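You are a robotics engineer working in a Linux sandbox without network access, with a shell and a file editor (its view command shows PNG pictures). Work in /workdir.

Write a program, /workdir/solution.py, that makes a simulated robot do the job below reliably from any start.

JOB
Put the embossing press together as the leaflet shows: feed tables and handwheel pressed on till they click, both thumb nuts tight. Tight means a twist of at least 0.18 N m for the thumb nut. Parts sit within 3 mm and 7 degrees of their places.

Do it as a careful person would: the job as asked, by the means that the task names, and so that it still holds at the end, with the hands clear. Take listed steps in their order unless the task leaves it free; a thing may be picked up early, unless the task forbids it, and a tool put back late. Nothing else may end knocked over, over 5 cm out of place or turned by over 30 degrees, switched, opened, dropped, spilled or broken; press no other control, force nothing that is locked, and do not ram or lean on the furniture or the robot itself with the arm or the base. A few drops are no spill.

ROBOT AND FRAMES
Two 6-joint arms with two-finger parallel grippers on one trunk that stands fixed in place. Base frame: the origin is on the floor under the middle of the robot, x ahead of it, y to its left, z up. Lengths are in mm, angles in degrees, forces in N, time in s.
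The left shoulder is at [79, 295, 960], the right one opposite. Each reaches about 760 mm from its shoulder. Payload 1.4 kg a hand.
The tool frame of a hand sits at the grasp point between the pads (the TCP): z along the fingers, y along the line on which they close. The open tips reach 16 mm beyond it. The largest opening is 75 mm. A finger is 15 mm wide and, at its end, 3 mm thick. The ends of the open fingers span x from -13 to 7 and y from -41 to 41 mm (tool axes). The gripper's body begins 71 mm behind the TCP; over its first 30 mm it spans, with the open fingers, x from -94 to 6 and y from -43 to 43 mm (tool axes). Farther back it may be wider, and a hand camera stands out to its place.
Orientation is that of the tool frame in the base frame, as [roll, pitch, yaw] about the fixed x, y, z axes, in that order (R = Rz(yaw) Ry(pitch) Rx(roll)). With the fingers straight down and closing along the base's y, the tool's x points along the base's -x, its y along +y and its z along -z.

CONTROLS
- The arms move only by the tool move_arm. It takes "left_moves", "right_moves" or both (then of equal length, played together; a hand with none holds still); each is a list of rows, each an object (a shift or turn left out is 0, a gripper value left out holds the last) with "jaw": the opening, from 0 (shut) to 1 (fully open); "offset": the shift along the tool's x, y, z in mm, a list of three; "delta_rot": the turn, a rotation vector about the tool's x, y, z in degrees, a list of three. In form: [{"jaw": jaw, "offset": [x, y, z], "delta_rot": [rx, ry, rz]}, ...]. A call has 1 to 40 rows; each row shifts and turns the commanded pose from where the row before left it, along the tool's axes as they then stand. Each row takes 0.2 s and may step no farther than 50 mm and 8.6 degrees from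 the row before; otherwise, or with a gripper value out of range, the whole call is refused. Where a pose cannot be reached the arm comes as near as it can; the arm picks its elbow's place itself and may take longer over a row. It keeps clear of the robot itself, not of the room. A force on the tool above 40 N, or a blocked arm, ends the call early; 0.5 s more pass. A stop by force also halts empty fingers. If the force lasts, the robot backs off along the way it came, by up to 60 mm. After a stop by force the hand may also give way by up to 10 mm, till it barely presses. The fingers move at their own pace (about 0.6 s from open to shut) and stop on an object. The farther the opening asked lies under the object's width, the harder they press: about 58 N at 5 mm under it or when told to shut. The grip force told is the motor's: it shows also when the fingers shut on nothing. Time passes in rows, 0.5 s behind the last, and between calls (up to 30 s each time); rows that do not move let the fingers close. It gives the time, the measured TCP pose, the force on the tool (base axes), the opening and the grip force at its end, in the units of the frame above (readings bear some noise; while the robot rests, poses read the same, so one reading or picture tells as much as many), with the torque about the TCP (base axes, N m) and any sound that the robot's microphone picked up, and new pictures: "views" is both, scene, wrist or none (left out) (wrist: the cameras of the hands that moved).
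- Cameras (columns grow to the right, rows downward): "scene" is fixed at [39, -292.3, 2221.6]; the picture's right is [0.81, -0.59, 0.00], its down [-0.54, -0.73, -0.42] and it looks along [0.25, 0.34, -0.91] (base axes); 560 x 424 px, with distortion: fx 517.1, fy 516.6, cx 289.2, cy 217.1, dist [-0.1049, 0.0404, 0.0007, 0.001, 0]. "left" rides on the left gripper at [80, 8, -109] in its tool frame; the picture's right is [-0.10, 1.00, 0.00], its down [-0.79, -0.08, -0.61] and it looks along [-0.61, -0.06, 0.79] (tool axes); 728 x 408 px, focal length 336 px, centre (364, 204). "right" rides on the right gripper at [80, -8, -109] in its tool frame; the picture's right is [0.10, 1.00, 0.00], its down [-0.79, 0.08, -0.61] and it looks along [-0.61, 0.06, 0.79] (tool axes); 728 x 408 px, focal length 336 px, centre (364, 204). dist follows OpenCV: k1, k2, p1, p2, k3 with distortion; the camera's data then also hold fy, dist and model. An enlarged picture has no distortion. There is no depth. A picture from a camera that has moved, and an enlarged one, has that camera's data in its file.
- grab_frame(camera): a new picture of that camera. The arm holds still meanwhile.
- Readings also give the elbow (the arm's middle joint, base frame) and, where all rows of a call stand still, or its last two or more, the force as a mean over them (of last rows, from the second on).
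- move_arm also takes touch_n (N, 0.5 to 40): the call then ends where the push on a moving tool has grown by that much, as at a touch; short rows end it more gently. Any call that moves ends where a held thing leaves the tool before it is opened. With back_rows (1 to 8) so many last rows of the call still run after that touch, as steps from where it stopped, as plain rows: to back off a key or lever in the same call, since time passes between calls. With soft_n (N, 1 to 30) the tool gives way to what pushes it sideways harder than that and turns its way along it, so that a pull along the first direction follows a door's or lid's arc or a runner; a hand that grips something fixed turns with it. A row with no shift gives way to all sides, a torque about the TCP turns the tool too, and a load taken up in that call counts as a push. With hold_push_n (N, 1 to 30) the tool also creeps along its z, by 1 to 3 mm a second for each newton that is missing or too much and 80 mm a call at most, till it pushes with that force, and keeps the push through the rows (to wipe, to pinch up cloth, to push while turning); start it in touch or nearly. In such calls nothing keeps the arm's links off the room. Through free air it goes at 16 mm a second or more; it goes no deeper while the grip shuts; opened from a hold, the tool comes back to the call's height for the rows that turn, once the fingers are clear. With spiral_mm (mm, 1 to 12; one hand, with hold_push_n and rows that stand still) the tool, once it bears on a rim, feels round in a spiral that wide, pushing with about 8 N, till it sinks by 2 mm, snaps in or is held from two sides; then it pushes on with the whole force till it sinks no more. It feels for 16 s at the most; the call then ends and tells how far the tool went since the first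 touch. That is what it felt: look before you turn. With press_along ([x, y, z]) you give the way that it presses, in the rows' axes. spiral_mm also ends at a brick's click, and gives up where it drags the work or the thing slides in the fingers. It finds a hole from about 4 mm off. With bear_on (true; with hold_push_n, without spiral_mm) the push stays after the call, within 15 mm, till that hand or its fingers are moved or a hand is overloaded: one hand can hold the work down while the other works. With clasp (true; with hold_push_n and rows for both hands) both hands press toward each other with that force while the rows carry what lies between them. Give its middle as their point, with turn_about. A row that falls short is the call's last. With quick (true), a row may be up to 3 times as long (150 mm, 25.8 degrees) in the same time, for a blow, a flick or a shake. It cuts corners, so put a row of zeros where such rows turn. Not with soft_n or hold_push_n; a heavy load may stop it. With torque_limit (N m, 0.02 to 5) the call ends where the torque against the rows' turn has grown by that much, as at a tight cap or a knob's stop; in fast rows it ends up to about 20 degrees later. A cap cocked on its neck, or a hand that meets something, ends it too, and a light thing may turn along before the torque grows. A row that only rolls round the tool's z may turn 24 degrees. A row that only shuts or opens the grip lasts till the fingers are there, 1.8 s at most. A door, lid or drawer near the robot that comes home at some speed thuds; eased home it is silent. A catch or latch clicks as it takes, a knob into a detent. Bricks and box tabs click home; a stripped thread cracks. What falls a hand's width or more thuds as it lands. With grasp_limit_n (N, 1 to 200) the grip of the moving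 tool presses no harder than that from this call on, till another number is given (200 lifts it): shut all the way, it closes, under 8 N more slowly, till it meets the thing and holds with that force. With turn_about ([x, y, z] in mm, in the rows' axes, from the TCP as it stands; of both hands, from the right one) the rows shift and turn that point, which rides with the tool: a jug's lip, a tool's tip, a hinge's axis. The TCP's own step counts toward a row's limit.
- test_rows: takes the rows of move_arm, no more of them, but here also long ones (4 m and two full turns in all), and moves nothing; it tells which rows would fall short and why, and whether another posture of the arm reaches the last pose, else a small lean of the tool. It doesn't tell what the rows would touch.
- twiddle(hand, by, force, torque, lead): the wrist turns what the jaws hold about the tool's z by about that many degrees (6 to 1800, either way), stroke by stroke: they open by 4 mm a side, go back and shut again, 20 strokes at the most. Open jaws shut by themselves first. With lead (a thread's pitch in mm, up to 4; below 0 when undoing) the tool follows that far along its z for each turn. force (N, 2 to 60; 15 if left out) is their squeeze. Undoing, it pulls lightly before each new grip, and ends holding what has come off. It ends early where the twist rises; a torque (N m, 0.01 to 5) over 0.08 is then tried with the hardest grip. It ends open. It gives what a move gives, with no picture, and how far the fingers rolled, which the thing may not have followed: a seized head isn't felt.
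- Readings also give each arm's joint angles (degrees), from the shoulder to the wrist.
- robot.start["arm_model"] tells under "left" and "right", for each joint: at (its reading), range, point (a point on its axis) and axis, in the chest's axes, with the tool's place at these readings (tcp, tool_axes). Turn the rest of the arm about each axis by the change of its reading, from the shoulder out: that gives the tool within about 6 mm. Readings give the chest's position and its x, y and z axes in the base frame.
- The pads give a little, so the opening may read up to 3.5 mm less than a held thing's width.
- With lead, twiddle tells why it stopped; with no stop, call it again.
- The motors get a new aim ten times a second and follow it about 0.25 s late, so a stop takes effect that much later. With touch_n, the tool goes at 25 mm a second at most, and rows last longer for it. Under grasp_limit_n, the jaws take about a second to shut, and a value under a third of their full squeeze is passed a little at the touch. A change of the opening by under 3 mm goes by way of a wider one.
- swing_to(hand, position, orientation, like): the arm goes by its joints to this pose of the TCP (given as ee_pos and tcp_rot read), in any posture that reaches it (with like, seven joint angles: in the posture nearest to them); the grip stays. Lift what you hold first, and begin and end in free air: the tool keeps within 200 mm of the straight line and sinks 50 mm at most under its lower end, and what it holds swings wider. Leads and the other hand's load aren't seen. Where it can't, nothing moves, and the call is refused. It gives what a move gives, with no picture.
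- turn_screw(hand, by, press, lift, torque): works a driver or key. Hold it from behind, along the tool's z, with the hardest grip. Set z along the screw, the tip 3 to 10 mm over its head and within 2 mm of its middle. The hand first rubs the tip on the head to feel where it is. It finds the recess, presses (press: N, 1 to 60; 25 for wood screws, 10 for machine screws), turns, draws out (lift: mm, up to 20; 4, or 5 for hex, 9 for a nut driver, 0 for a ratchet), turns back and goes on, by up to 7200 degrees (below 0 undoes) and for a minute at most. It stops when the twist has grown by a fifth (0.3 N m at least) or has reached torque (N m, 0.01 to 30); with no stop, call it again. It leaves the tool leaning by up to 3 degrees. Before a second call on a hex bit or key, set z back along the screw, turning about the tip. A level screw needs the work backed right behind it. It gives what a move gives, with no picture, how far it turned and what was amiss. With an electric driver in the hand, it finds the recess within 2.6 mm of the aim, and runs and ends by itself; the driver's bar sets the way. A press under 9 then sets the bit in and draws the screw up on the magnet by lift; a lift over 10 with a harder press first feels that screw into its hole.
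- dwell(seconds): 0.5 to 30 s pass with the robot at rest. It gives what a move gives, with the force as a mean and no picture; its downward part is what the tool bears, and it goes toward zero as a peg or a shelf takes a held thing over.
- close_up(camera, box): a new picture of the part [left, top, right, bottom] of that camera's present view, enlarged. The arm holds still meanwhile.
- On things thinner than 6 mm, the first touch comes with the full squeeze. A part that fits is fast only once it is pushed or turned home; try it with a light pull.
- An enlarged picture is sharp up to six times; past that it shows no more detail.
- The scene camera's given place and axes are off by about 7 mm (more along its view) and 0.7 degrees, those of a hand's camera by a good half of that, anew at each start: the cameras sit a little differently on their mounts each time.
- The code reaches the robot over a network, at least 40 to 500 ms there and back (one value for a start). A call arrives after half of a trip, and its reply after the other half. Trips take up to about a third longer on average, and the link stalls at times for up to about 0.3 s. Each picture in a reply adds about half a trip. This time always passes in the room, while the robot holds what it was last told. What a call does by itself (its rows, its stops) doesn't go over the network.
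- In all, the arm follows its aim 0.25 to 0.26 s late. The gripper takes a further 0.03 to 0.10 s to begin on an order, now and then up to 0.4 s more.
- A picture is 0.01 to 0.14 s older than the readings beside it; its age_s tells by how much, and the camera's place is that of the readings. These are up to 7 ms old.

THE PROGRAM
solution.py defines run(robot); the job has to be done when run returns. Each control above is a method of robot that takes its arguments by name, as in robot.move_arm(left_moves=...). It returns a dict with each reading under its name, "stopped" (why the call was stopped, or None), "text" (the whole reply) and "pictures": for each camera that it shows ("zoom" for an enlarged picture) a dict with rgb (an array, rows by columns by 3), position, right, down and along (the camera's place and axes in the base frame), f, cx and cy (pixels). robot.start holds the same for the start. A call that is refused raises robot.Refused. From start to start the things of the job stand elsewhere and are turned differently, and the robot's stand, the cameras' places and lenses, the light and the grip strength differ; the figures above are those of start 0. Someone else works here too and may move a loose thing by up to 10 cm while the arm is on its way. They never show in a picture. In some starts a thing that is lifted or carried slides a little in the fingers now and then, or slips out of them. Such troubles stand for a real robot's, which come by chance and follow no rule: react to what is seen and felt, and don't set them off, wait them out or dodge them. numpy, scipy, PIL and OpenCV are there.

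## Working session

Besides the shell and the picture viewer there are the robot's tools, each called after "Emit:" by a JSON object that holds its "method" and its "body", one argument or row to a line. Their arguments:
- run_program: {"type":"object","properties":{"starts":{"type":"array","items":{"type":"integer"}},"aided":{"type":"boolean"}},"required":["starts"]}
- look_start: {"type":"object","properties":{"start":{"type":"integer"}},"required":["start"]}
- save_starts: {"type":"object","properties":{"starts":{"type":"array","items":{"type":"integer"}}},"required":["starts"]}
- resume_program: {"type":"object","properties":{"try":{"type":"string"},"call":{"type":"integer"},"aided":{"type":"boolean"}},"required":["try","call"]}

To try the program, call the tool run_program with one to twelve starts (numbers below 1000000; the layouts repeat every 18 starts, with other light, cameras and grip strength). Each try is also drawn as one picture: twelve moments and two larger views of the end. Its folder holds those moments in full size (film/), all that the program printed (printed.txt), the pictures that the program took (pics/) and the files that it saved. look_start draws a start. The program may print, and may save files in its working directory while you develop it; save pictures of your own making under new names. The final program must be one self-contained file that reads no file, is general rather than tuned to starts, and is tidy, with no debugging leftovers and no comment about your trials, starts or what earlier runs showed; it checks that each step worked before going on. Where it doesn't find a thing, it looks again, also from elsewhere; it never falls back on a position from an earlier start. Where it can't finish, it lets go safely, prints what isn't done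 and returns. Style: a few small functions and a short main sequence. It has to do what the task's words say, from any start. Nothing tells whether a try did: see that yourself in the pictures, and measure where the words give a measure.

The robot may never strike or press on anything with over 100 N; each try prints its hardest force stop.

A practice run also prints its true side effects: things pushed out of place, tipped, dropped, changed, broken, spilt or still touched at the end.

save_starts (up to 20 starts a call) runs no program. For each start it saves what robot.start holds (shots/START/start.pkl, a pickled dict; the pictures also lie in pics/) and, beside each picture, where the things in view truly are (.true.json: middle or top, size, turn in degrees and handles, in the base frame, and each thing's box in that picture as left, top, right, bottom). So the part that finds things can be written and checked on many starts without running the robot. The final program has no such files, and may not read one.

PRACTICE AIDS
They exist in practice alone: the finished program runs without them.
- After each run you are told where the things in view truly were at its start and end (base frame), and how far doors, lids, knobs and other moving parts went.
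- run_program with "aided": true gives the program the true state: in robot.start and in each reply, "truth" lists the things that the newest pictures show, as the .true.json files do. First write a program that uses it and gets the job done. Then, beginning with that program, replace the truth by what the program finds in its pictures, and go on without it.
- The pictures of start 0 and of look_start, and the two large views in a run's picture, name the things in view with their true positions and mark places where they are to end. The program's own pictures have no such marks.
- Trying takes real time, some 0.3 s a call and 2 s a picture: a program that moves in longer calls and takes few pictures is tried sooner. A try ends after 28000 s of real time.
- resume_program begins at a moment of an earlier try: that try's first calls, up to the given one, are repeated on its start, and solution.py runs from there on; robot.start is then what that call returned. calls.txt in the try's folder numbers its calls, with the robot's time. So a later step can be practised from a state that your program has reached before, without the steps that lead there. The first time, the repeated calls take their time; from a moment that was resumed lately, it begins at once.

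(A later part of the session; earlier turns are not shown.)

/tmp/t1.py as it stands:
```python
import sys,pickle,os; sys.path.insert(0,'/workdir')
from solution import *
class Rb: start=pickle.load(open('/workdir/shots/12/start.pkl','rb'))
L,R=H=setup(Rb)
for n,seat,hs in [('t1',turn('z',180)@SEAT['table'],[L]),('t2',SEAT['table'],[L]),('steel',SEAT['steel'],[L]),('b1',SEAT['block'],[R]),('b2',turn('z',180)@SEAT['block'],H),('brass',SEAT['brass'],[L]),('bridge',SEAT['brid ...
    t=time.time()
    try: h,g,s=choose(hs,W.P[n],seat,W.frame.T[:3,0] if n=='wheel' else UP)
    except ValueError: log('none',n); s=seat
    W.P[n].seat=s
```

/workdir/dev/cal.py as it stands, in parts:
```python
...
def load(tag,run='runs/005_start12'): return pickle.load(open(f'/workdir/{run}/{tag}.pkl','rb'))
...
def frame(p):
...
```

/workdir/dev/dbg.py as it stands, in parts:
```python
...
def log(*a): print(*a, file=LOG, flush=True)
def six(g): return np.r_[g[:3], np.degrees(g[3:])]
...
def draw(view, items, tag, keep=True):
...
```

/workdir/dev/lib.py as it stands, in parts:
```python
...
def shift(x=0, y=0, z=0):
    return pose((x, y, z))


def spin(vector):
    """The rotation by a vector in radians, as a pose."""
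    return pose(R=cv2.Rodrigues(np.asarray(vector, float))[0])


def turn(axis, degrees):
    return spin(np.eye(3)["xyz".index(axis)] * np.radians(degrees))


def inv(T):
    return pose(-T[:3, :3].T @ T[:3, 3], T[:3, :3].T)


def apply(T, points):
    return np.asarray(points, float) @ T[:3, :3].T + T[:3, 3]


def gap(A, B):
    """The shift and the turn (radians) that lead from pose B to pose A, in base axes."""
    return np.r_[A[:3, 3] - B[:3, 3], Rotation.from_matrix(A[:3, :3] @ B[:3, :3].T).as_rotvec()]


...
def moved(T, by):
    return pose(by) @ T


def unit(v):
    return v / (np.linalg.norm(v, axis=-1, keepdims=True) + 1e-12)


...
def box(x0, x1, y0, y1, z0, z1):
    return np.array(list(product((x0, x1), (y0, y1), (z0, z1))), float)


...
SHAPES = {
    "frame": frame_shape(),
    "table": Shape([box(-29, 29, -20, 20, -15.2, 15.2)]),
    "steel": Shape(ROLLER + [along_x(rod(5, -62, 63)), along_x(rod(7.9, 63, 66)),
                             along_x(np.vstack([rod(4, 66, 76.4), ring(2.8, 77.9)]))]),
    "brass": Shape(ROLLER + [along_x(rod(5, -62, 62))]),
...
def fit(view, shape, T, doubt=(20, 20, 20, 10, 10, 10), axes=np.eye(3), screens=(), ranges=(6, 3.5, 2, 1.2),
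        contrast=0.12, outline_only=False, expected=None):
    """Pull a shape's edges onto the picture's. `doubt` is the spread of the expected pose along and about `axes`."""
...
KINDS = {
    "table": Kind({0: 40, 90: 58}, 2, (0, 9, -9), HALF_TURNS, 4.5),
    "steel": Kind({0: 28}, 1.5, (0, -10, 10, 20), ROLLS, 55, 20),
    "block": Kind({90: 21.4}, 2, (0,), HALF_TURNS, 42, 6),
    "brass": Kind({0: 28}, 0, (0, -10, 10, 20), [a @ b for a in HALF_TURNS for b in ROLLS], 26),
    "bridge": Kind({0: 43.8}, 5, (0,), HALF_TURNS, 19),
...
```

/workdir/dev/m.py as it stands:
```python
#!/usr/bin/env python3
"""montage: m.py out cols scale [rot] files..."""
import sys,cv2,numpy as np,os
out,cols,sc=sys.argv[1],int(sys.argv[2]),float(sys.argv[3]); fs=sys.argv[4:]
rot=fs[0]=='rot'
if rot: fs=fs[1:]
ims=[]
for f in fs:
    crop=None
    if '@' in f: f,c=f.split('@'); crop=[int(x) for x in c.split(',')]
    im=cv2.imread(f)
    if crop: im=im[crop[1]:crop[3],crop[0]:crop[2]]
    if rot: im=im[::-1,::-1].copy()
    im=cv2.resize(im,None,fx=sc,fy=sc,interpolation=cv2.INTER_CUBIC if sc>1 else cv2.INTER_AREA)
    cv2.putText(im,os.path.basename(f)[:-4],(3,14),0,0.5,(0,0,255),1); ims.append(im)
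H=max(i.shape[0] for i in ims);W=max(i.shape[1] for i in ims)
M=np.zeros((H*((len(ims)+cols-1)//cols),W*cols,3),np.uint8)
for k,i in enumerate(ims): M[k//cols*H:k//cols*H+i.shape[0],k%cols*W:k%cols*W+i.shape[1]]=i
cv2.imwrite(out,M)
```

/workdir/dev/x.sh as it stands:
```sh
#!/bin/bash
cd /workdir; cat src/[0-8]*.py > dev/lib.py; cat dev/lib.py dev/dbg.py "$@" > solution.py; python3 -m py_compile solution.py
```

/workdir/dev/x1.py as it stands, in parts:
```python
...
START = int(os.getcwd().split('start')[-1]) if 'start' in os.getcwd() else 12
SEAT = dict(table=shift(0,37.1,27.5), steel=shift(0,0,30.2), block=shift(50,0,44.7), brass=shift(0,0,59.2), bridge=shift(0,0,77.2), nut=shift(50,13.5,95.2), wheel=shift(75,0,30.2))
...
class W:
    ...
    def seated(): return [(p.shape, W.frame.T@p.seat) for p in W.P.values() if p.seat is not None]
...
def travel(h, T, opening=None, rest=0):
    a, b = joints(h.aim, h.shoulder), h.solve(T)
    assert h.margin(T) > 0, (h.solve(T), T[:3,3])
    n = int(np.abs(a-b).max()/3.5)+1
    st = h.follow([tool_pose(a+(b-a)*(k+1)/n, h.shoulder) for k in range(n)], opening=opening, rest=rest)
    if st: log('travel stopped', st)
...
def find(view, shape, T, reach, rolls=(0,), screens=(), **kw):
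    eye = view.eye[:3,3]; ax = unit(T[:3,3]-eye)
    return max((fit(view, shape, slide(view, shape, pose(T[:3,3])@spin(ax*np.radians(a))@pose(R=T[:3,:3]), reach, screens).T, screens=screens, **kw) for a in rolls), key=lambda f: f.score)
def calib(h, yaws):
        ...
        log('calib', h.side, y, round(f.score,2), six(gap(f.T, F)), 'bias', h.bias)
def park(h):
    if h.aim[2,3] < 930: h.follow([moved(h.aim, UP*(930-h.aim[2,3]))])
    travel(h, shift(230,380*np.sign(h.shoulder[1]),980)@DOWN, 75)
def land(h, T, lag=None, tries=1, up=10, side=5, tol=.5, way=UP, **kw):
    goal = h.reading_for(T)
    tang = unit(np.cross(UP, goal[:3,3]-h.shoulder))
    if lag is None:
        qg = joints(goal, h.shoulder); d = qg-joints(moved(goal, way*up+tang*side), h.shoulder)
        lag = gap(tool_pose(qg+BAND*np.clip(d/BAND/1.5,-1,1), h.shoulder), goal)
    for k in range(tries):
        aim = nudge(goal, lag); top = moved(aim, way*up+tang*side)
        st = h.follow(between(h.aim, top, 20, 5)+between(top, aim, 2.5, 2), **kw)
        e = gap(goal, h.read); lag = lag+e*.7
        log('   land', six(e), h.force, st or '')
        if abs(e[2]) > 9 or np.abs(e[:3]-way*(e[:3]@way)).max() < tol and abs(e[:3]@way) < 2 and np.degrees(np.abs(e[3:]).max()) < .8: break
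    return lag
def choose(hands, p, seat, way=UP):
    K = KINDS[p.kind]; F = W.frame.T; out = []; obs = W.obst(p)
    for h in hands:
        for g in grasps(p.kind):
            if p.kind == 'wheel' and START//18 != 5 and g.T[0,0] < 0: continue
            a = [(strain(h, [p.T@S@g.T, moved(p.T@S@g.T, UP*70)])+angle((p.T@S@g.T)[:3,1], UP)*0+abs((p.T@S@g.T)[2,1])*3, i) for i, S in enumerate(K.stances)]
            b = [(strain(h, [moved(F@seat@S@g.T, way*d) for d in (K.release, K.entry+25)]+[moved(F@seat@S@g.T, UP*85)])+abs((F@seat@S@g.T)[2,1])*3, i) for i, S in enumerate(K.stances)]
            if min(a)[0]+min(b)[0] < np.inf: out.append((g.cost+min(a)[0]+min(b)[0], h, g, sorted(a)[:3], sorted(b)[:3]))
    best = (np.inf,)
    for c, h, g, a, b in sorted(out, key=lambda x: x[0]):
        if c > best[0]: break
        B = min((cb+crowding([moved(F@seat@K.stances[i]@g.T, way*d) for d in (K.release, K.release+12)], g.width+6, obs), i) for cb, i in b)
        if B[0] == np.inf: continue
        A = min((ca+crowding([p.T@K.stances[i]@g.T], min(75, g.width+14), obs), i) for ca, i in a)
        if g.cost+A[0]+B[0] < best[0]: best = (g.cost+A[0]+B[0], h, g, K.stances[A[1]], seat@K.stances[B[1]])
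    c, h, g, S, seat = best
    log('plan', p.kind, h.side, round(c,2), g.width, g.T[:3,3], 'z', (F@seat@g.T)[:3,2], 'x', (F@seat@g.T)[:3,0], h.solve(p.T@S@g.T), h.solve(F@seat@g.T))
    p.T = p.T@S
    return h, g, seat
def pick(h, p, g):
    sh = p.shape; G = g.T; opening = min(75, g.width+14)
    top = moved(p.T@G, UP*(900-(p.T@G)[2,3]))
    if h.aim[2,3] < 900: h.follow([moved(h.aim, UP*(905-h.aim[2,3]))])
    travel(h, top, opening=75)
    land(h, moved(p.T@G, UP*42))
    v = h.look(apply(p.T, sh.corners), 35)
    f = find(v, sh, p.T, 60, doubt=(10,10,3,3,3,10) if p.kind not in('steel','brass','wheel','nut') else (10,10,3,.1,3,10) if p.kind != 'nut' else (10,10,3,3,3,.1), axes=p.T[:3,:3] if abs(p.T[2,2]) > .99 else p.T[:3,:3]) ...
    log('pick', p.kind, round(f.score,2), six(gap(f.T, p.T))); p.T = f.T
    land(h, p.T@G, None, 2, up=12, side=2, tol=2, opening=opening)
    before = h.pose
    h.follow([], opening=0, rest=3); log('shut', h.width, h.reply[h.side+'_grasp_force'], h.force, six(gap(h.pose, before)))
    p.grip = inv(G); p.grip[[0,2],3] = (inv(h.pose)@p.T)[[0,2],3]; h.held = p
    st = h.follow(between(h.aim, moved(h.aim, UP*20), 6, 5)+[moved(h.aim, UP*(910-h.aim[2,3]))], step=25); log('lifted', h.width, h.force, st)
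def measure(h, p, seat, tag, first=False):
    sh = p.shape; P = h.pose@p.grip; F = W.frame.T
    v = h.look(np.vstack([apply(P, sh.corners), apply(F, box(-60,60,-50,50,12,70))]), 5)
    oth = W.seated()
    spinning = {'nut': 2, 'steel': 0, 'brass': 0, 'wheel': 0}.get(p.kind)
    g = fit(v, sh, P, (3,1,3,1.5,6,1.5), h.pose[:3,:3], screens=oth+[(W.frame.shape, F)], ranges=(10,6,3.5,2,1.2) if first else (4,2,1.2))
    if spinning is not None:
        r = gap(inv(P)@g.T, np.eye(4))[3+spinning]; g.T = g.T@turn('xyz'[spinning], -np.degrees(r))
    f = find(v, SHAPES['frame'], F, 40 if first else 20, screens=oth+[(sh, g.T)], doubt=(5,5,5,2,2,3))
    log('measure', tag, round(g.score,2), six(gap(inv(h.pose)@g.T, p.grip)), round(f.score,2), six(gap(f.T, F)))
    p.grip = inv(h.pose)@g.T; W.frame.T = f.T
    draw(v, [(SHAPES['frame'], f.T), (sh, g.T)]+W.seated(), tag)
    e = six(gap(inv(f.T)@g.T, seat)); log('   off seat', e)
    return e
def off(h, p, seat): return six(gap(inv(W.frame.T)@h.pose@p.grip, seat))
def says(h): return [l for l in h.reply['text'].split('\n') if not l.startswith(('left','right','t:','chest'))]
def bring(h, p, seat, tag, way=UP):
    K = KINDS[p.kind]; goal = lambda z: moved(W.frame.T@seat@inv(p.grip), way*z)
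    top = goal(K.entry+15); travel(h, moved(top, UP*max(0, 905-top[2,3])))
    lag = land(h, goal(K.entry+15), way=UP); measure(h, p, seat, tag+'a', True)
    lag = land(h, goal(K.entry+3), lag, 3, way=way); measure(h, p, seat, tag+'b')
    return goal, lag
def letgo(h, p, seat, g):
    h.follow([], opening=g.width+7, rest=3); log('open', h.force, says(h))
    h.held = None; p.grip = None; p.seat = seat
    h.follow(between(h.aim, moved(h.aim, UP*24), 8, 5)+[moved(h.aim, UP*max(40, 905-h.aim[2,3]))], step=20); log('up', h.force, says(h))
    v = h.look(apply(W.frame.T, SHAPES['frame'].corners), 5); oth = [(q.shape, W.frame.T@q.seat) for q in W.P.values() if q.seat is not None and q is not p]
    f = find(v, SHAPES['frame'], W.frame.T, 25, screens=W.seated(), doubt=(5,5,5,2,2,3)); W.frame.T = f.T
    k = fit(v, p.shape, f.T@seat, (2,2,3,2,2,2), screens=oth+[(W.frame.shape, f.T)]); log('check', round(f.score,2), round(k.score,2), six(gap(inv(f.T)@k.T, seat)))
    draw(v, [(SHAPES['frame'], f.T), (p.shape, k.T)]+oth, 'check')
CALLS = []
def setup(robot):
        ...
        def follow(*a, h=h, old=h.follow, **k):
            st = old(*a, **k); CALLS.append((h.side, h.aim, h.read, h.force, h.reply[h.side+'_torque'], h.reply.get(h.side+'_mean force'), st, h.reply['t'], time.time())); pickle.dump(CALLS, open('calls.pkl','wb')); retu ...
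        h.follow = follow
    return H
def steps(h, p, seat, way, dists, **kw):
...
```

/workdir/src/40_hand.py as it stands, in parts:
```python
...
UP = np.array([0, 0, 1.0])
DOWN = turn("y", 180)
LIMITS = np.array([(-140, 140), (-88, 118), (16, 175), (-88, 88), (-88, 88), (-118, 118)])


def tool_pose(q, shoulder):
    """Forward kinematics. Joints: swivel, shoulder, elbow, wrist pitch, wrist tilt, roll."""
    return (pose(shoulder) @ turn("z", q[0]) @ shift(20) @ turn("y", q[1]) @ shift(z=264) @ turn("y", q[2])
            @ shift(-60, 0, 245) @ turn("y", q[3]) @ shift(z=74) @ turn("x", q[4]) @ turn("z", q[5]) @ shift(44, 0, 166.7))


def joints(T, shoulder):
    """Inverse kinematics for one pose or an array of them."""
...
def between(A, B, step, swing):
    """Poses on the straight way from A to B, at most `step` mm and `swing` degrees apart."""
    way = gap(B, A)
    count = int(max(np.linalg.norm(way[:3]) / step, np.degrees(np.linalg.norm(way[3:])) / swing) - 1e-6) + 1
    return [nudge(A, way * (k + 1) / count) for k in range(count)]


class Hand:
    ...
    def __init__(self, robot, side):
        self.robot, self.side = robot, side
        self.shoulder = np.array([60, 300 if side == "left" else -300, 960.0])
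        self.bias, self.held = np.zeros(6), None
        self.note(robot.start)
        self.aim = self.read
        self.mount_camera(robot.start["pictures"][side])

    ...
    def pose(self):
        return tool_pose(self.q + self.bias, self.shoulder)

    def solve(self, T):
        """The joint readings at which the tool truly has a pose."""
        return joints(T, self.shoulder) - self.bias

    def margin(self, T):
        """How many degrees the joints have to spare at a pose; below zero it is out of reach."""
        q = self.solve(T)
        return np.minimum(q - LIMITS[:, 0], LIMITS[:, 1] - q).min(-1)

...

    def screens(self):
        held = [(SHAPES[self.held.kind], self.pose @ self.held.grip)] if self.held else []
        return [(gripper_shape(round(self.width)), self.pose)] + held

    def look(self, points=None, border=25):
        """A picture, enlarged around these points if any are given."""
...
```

```bash
cd /workdir; python3 - <<'E'
s=open('src/40_hand.py').read()
s=s.replace('''(-118, 118)])
''','''(-118, 118)])
FRICTION = np.array([0.27, 0.85, 0.4, 0.45, 0.45, 0.42])   # degrees by which a moving joint trails its aim
STIFFNESS = np.array([80, 80, 80, 10, 10, 10]) * 1000      # N mm a radian
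''')
s=s.replace('''        self.bias, self.held = np.zeros(6), None
''','''        self.bias, self.trim, self.held, self.load = np.zeros(6), np.zeros(6), None, 0
''')
s=s.replace('''    def screens(self):''','''    def give(self, q, force, torque=(0, 0, 0)):
        """How far the soft joints must be led for the tool to push with a force (N) and a torque (N mm)."""
        T = tool_pose(q, self.shoulder)
        rates = np.array([gap(tool_pose(q + 0.01 * e, self.shoulder), T) for e in np.eye(6)]) / np.radians(0.01)
        return np.degrees(rates @ np.r_[force, torque] / STIFFNESS)

    def glide(self, goals, step=3, swing=3, push=(0, 0, 0), twist=(0, 0, 0), **options):
        """Move slowly through true poses, each joint led by its friction and its load."""
        path = self.solve(np.array([T for A, B in zip([self.pose, *goals], goals) for T in between(A, B, step, swing)]))
        sag = self.trim + self.give(path[-1], UP * self.load)
        effort = self.give(path[-1], push, twist)
        lead = joints(self.aim, self.shoulder) - self.q - sag
        before, lead = lead - lead.clip(-FRICTION, FRICTION), lead.clip(-FRICTION, FRICTION)
        aims = []
        for k, change in enumerate(np.diff([self.q, *path], axis=0)):
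            lead = (lead + 4 * change).clip(-FRICTION, FRICTION)
            aims.append(tool_pose(path[k] + sag + lead + before + (effort - before) * min(1, (k + 1) / 2), self.shoulder))
        return self.follow(aims, **options)

    def screens(self):''')
open('src/40_hand.py','w').write(s)

s=open('dev/x1.py').read()
a=s.index('def land('); b=s.index('def choose(')
s=s[:a]+'''def land(h, T, tries=1, up=7, side=3, tol=.5, way=UP, **kw):
    tang = unit(np.cross(UP, T[:3,3]-h.shoulder))
    for k in range(tries):
        top = moved(T, way*up+tang*side)
        if np.linalg.norm(top[:3,3]-h.pose[:3,3]) > 14: st = h.glide(between(h.pose, top, 15, 5)+between(top, T, 2.5, 2), 16, 6, **kw)
        else: st = h.glide(between(h.pose, top, 5, 5)+between(top, T, 2.5, 2), 6, 6, **kw)
        e = gap(T, h.pose); dq = h.solve(T)-h.q
        log('   land', six(e), dq, h.force, st or '')
        if np.abs(e[:3]).max() > 9: break
        h.trim += .5*dq
        if np.abs(e[:3]-way*(e[:3]@way)).max() < tol and abs(e[:3]@way) < 2 and np.degrees(np.abs(e[3:]).max()) < .8: break
'''+s[b:]
s=s.replace("land(h, p.T@G, None, 2, up=12, side=2, tol=2, opening=opening)","land(h, p.T@G, 2, up=10, side=1, tol=2, opening=opening)")
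s=s.replace("h.held = p\n","h.held = p; h.load = dict(steel=2.5, brass=2.3, bridge=1.2).get(p.kind, 0)\n")
s=s.replace("h.held = None;","h.held = None; h.load = 0;")
s=s.replace('''    lag = land(h, goal(K.entry+15), way=UP); measure(h, p, seat, tag+'a', True)
    lag = land(h, goal(K.entry+3), lag, 3, way=way); measure(h, p, seat, tag+'b')
    return goal, lag''','''    land(h, goal(K.entry+12), way=UP); measure(h, p, seat, tag+'a', True)
    return goal''')
s=s.replace("def says(h): return [l for l in h.reply['text'].split('\\n') if not l.startswith(('left','right','t:','chest'))]","def says(h): return [l for l in h.reply['text'].split('\\n') if not l.startswith(('left_','right_','t:','chest','left joints','right joints','stops so far'))]")
s=s.replace("st = old(*a, **k); CALLS","st = old(*a, **k)\n            if says(h): log('      >>', says(h))\n            CALLS")
s=s.replace('''    g = fit(v, sh, P, (3,1,3,1.5,6,1.5), h.pose[:3,:3], screens=oth+[(W.frame.shape, F)], ranges=(10,6,3.5,2,1.2) if first else (4,2,1.2))''','''    g = max((fit(v, sh, moved(P, h.pose[:3,:3]@[a,0,b]), (3,1,3,1.5,6,1.5), h.pose[:3,:3], screens=oth+[(W.frame.shape, F)], ranges=(8,4,2,1.2), expected=P) for a, b in [(0,0),(2.5,2),(-2.5,-2),(2,-2.5),(-2,2.5)]), key=lambda f: f.score)''')
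s=s.replace('''def park(h):
    if h.aim[2,3] < 930: h.follow([moved(h.aim, UP*(930-h.aim[2,3]))])
    travel(h, shift(230,380*np.sign(h.shoulder[1]),980)@DOWN, 75)''','''def park(h):
    if h.aim[2,3] < 920: h.follow([moved(h.aim, UP*(920-h.aim[2,3]))])
    s = np.sign(h.shoulder[1]); travel(h, shift(230,440*s,980)@turn('z',30*s)@DOWN, 75)''')
s=s.replace("if p.kind == 'wheel' and START//18 != 5 and g.T[0,0] < 0: continue","if p.kind == 'wheel' and g.T[0,0] < 0: continue\n            if p.kind == 'nut' and g.cost > 0: continue")
s=s.replace("'a','b','c'","")
open('dev/x1.py','w').write(s)
E
cat > dev/e2.py <<'E'
def dipped(h, p, seat, z, tilt, back, arm):
    """tool pose: the part's end nearest to the camera is low"""
    S = moved(W.frame.T@seat, UP*z); x = unit((S@inv(p.grip))[:3,0]*[1,1,0]); x = max((s*S[:3,i] for s in (1,-1) for i in (0,1)), key=lambda a: a@x)
    c = S[:3,3]+x*arm
    return pose(c-x*back)@spin(np.cross(UP, x)*np.radians(tilt))@pose(-c)@S@inv(p.grip)
def roller(H, name):
    p = W.P[name]; h, g, seat = choose(H, p, SEAT[name]); pick(h, p, g); bring(h, p, seat, name); K = KINDS[p.kind]
    D = lambda z, back, t=6: dipped(h, p, seat, z, t, back, 43)
    land(h, D(K.entry+2, 3), 2, tol=1); measure(h, p, seat, name+'b')
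    h.glide([D(K.entry-8, 3), D(K.entry-9, -2.5)], 2); log('dip', off(h, p, seat), h.force); measure(h, p, seat, name+'c')
    h.glide([D(K.entry-20, -2, 4), D(K.release+1, 0, 0)], 4); log('down', off(h, p, seat), h.force); measure(h, p, seat, name+'d')
    letgo(h, p, seat, g)
def peck(h, p, seat, goal, depth, way=UP, dither=(0, .8, -.8, 1.6, -1.6, 0)):
    K = KINDS[p.kind]
    for d in dither:
        x = unit(h.pose[:3,0]-way*(h.pose[:3,0]@way))
        land(h, moved(goal(K.entry+2.5), x*d), 3, way=way, tol=.5); measure(h, p, seat, 'hover')
        h.glide([moved(goal(K.entry-depth), x*d)], 2, push=-way*1.5); e = off(h, p, seat); log('PECK', d, e, h.force)
        if e[:3]@W.frame.T[:3,:3].T@way < K.entry-min(depth, 5)+2: return True
def simple(H, name, seat):
    p = W.P[name]; h, g, seat = choose(H, p, seat); pick(h, p, g); goal = bring(h, p, seat, name); K = KINDS[p.kind]
    peck(h, p, seat, goal, 7); h.glide([goal(K.release)], 4); log('down', off(h, p, seat), h.force)
    measure(h, p, seat, name+'c'); letgo(h, p, seat, g); return h
def press(h, p, seat, way, forces):
    T = h.pose
    for f in forces:
        h.glide([moved(T, -way*.01), moved(T, -way*.02), T], push=-way*f, rest=1); log('press', f, off(h, p, seat), h.force, h.reply[h.side+'_torque'])
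        if 'click' in h.reply['text']: break
    h.glide([h.pose]*3)
def run(robot):
    L, R = H = setup(robot); k = START//18; park(L); park(R)
    if k in (0, 1, 8):
        calib(L, (0,-90))
        for name, seat in (('t1', turn('z',180)@SEAT['table']), ('t2', SEAT['table'])):
            p = W.P[name]; h, g, seat = choose([L], p, seat); pick(h, p, g); goal = bring(h, p, seat, name)
            for rep in range(3):
                if k == 1:
                    arm = 49-g.width/2; D = lambda z, back, t: dipped(h, p, seat, z, t, back, arm); t = np.degrees(3/arm)
                    land(h, D(7, 2.5, t), 3); measure(h, p, seat, 'hover')
                    h.glide([D(1.5, 2.5, t), D(1.5, -2.5, t), D(.5, -2.5, 0)], 2, 2); h.glide([goal(-1)], 2, push=-UP*2); log('DIP', off(h, p, seat), h.force)
                else: peck(h, p, seat, goal, 5)
                measure(h, p, seat, name+'in')
            press(h, p, seat, UP, (5,10,15,20,25,30,35))
            measure(h, p, seat, name+'d'); letgo(h, p, seat, g)
    if k in (2, 9):
        calib(R, (0,90)); F = W.frame.T
        G = shift(50,0,66)@turn('z',90)@DOWN
        G = min((G, G@turn('z',180)), key=lambda G: -R.margin(F@G)); log(R.solve(F@G))
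        travel(R, F@shift(z=70)@G, 36); land(R, F@G, side=1); R.follow([], opening=0, rest=3); log('shut', R.width, R.force)
        f0 = inv(R.pose)@F
        def see(tag):
            v = R.look(apply(R.pose@f0, SHAPES['frame'].corners), 15); f = find(v, SHAPES['frame'], R.pose@f0, 40); draw(v, [(SHAPES['frame'], f.T)], tag); log(tag, round(f.score,2), 'frame', six(gap(f.T, F)), 'in hand', six(gap(inv(R.pose)@f.T, f0)))
        def carry(T, w, step=6):
            tool = T@inv(f0); R.glide([R.pose, R.pose, tool], step, 3, push=UP*w, twist=np.cross(T[:3,3]-tool[:3,3], UP*w), rest=1); log('carry', w, six(gap(R.pose@f0, T)), R.force, R.reply['right_torque'])
        w = 12 if k == 2 else 16
        for ww in (4,8,12,14,16,18): carry(moved(F, UP*3), ww)
        see('lifted')
        carry(moved(F, [30,0,2]), w); carry(moved(F, [30,0,2]), w); see('moved')
        carry(moved(F, [30,0,2])@turn('z',-45), w); carry(moved(F, [10,50,2])@turn('z',-45), w); see('turned')
        R.glide([R.pose]*4); R.follow([], opening=40, rest=3); R.glide([moved(R.pose, UP*70)], 15); see('end')
    if k == 3:
        calib(R, (0,90)); park(R); calib(L, (0,-90))
        roller([L], 'steel'); park(L); simple([R], 'b1', SEAT['block']); park(R); roller([L], 'brass')
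    if k in (4, 6):
        calib(R, (0,90)); simple([R], 'bridge', SEAT['bridge'])
        p = W.P['n1']; h, g, seat = choose([R], p, SEAT['nut']); pick(h, p, g); goal = bring(h, p, seat, 'n1')
        peck(h, p, seat, goal, 5); e = measure(h, p, seat, 'n1c'); z = e[2]
        def at(yaw, z): return pose(apply(W.frame.T, SEAT['nut'][:3,3]+[0,0,z]))@turn('z', yaw)@g.T
        yaws = [y for y in range(-180, 180, 5)]; rolls = [h.solve(at(y, z))[5] for y in yaws]
        y0 = min(yaws, key=lambda y: abs(h.solve(at(y, z))[5]+90)); log('y0', y0, h.solve(at(y0, z)), h.solve(at(y0-180, z)))
        now = np.degrees(np.arctan2(*(-h.pose[:3,0])[1::-1])); now = y0-(y0-now+20) % 360+20
        arc = lambda a, b, z: [at(y, z) for y in np.linspace(a, b, int(abs(a-b)/7)+2)]
        for i in range(14):
            h.glide(arc(now, y0-180, z-.5), 20, 8, push=-UP*2, rest=1); log('TURN', i, h.reply['t'], off(h, p, seat), h.force, h.reply['right_torque'], h.width)
            h.follow([], opening=48, rest=2); h.glide(arc(y0-180, y0, z), 20, 8); now = y0
            v = h.look(apply(W.frame.T@seat, box(-35,35,-35,35,-40,15))); f = find(v, SHAPES['frame'], W.frame.T, 30, screens=W.seated()+[(p.shape, W.frame.T@seat)], doubt=(3,3,3,1,1,1)); n = fit(v, p.shape, moved(f.T@seat, UP*z), (.5,.5,3,2,2,.1))
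            z = gap(inv(f.T)@n.T, seat)[2]
            log(' frame', round(f.score,2), six(gap(f.T, W.frame.T)), 'nut', round(n.score,2), six(gap(inv(f.T)@n.T, seat)), 'hand', six(gap(h.pose, at(y0, z)))); W.frame.T = f.T; draw(v, [(SHAPES['frame'], f.T), (p.shape, n.T)]+W.seated(), 'tw')
            h.follow([], opening=0, rest=3, grasp_limit_n=(8, 8, 8, 8, 8, 8, 8, 8, 8, 8, 12, 16, 22, 30)[i] if k == 4 else 200)
        letgo(h, p, seat, g)
    if k in (5, 7):
        calib(R, (0,90)); park(R); calib(L, (0,-90)); roller([L], 'steel'); park(L)
        b = W.P['b1']; h, g, _ = choose([R], b, SEAT['block']); pick(h, b, g); travel(h, moved(h.pose, [-60,80,0])); h.glide([moved(h.pose, -UP*(h.pose@b.grip)[2,3]+UP*777)], 15); h.follow([], opening=40, rest=2); b.T = h.pose@b.grip; b.grip = h.held = None
        way = W.frame.T[:3,0]; p = W.P['wheel']; h, g, seat = choose([R], p, SEAT['wheel'], way); pick(h, p, g); goal = bring(h, p, seat, 'wheel', way)
        peck(h, p, seat, goal, 7, way); measure(h, p, seat, 'wheelc'); h.glide([goal(0)], 2); press(h, p, seat, way, (3,6,9,12,15,18,22)); measure(h, p, seat, 'wheeld')
        letgo(h, p, seat, g)
E
dev/x.sh dev/x1.py dev/e2.py; cd /tmp; sed -i 's/^for n,seat,hs/W.P["b1"].T=moved(W.P["b1"].T,[-60,80,0]); W.P["b1"].T=moved(W.P["b1"].T,[-60,-40,0])\nfor n,seat,hs/' t1.py; python3 t1.py; tail -2 log.txt; grep -A12 'plan wheel' /workdir/runs/012_start138/log.txt | cut -c1-200
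```

```text
plan nut right 1.91 27.3 [-0.  0. 10.] z [-0.  0. -1.] x [ 0.78 -0.62 -0.  ] [ 24.51  21.06 128.11  30.82  -0.    -1.21] [ 42.85  33.37  86.16  60.46  -0.   -98.58]
none wheel
plan wheel right 3.32 47.3 [ 3.08 -0.    8.46] z [ 0.    0.33 -0.94] x [-0.   -0.94 -0.33] [  6.89  17.14 128.25  33.31 -18.72 -82.03] [ 32.43  31.35 105.03  33.93 -15.   -55.33]
   land [-0.65  2.27  1.85  0.51 -0.07 -0.31] [-0.1  0.3  1.5] 
pick wheel 0.55 [-4.15  5.25 -7.33 -1.02  0.58  0.08]
   land [-0.26  1.27  1.94 -0.05 -0.1  -0.41] [ 0.2 -0.3  1.6] 
shut 46.6 52.2 [-1.5  0.3  2.8] [-0.29 -0.5  -0.3   0.    0.09 -0.07]
lifted 46.6 [-0.9 -0.2 -1.8] None
   land [ 0.71  1.33 -2.41 -0.07  0.02 -0.12] [-1.1 -0.4  4. ] 
measure wheela 0.63 [-1.59 -0.11 -1.95  0.11 -1.59  0.31] 0.75 [-0.47  6.27 -1.79 -0.03  1.04 -0.82]
   off seat [33.82  0.77  6.41  1.06  1.69  0.62]
   land [-4.41  4.28 -6.98 -0.11  0.96  0.08] [-4.4 -2.8  7.2] 
   land [-5.11  0.98 -6.58 -0.31  1.16  0.04] [-3.9 -3.5  9.8] 
   land [-5.21 -0.92 -5.98 -0.41  1.07  0.02] [-4.4 -4.3 10.8] 
measure wheelb 0.61 [-0.02  0.07  0.11 -0.01 -0.15 -0.03] 0.7 [-2.58  2.02  0.13  0.38  0.4   0.2 ]
```

```bash
cd /workdir/runs; python3 ../dev/m.py ../dev/a.png 2 1 012_start138/o007*.png 012_start102/o007*.png 012_start138/o008*.png 012_start66/o007*.png
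```

```text
(no output)
```

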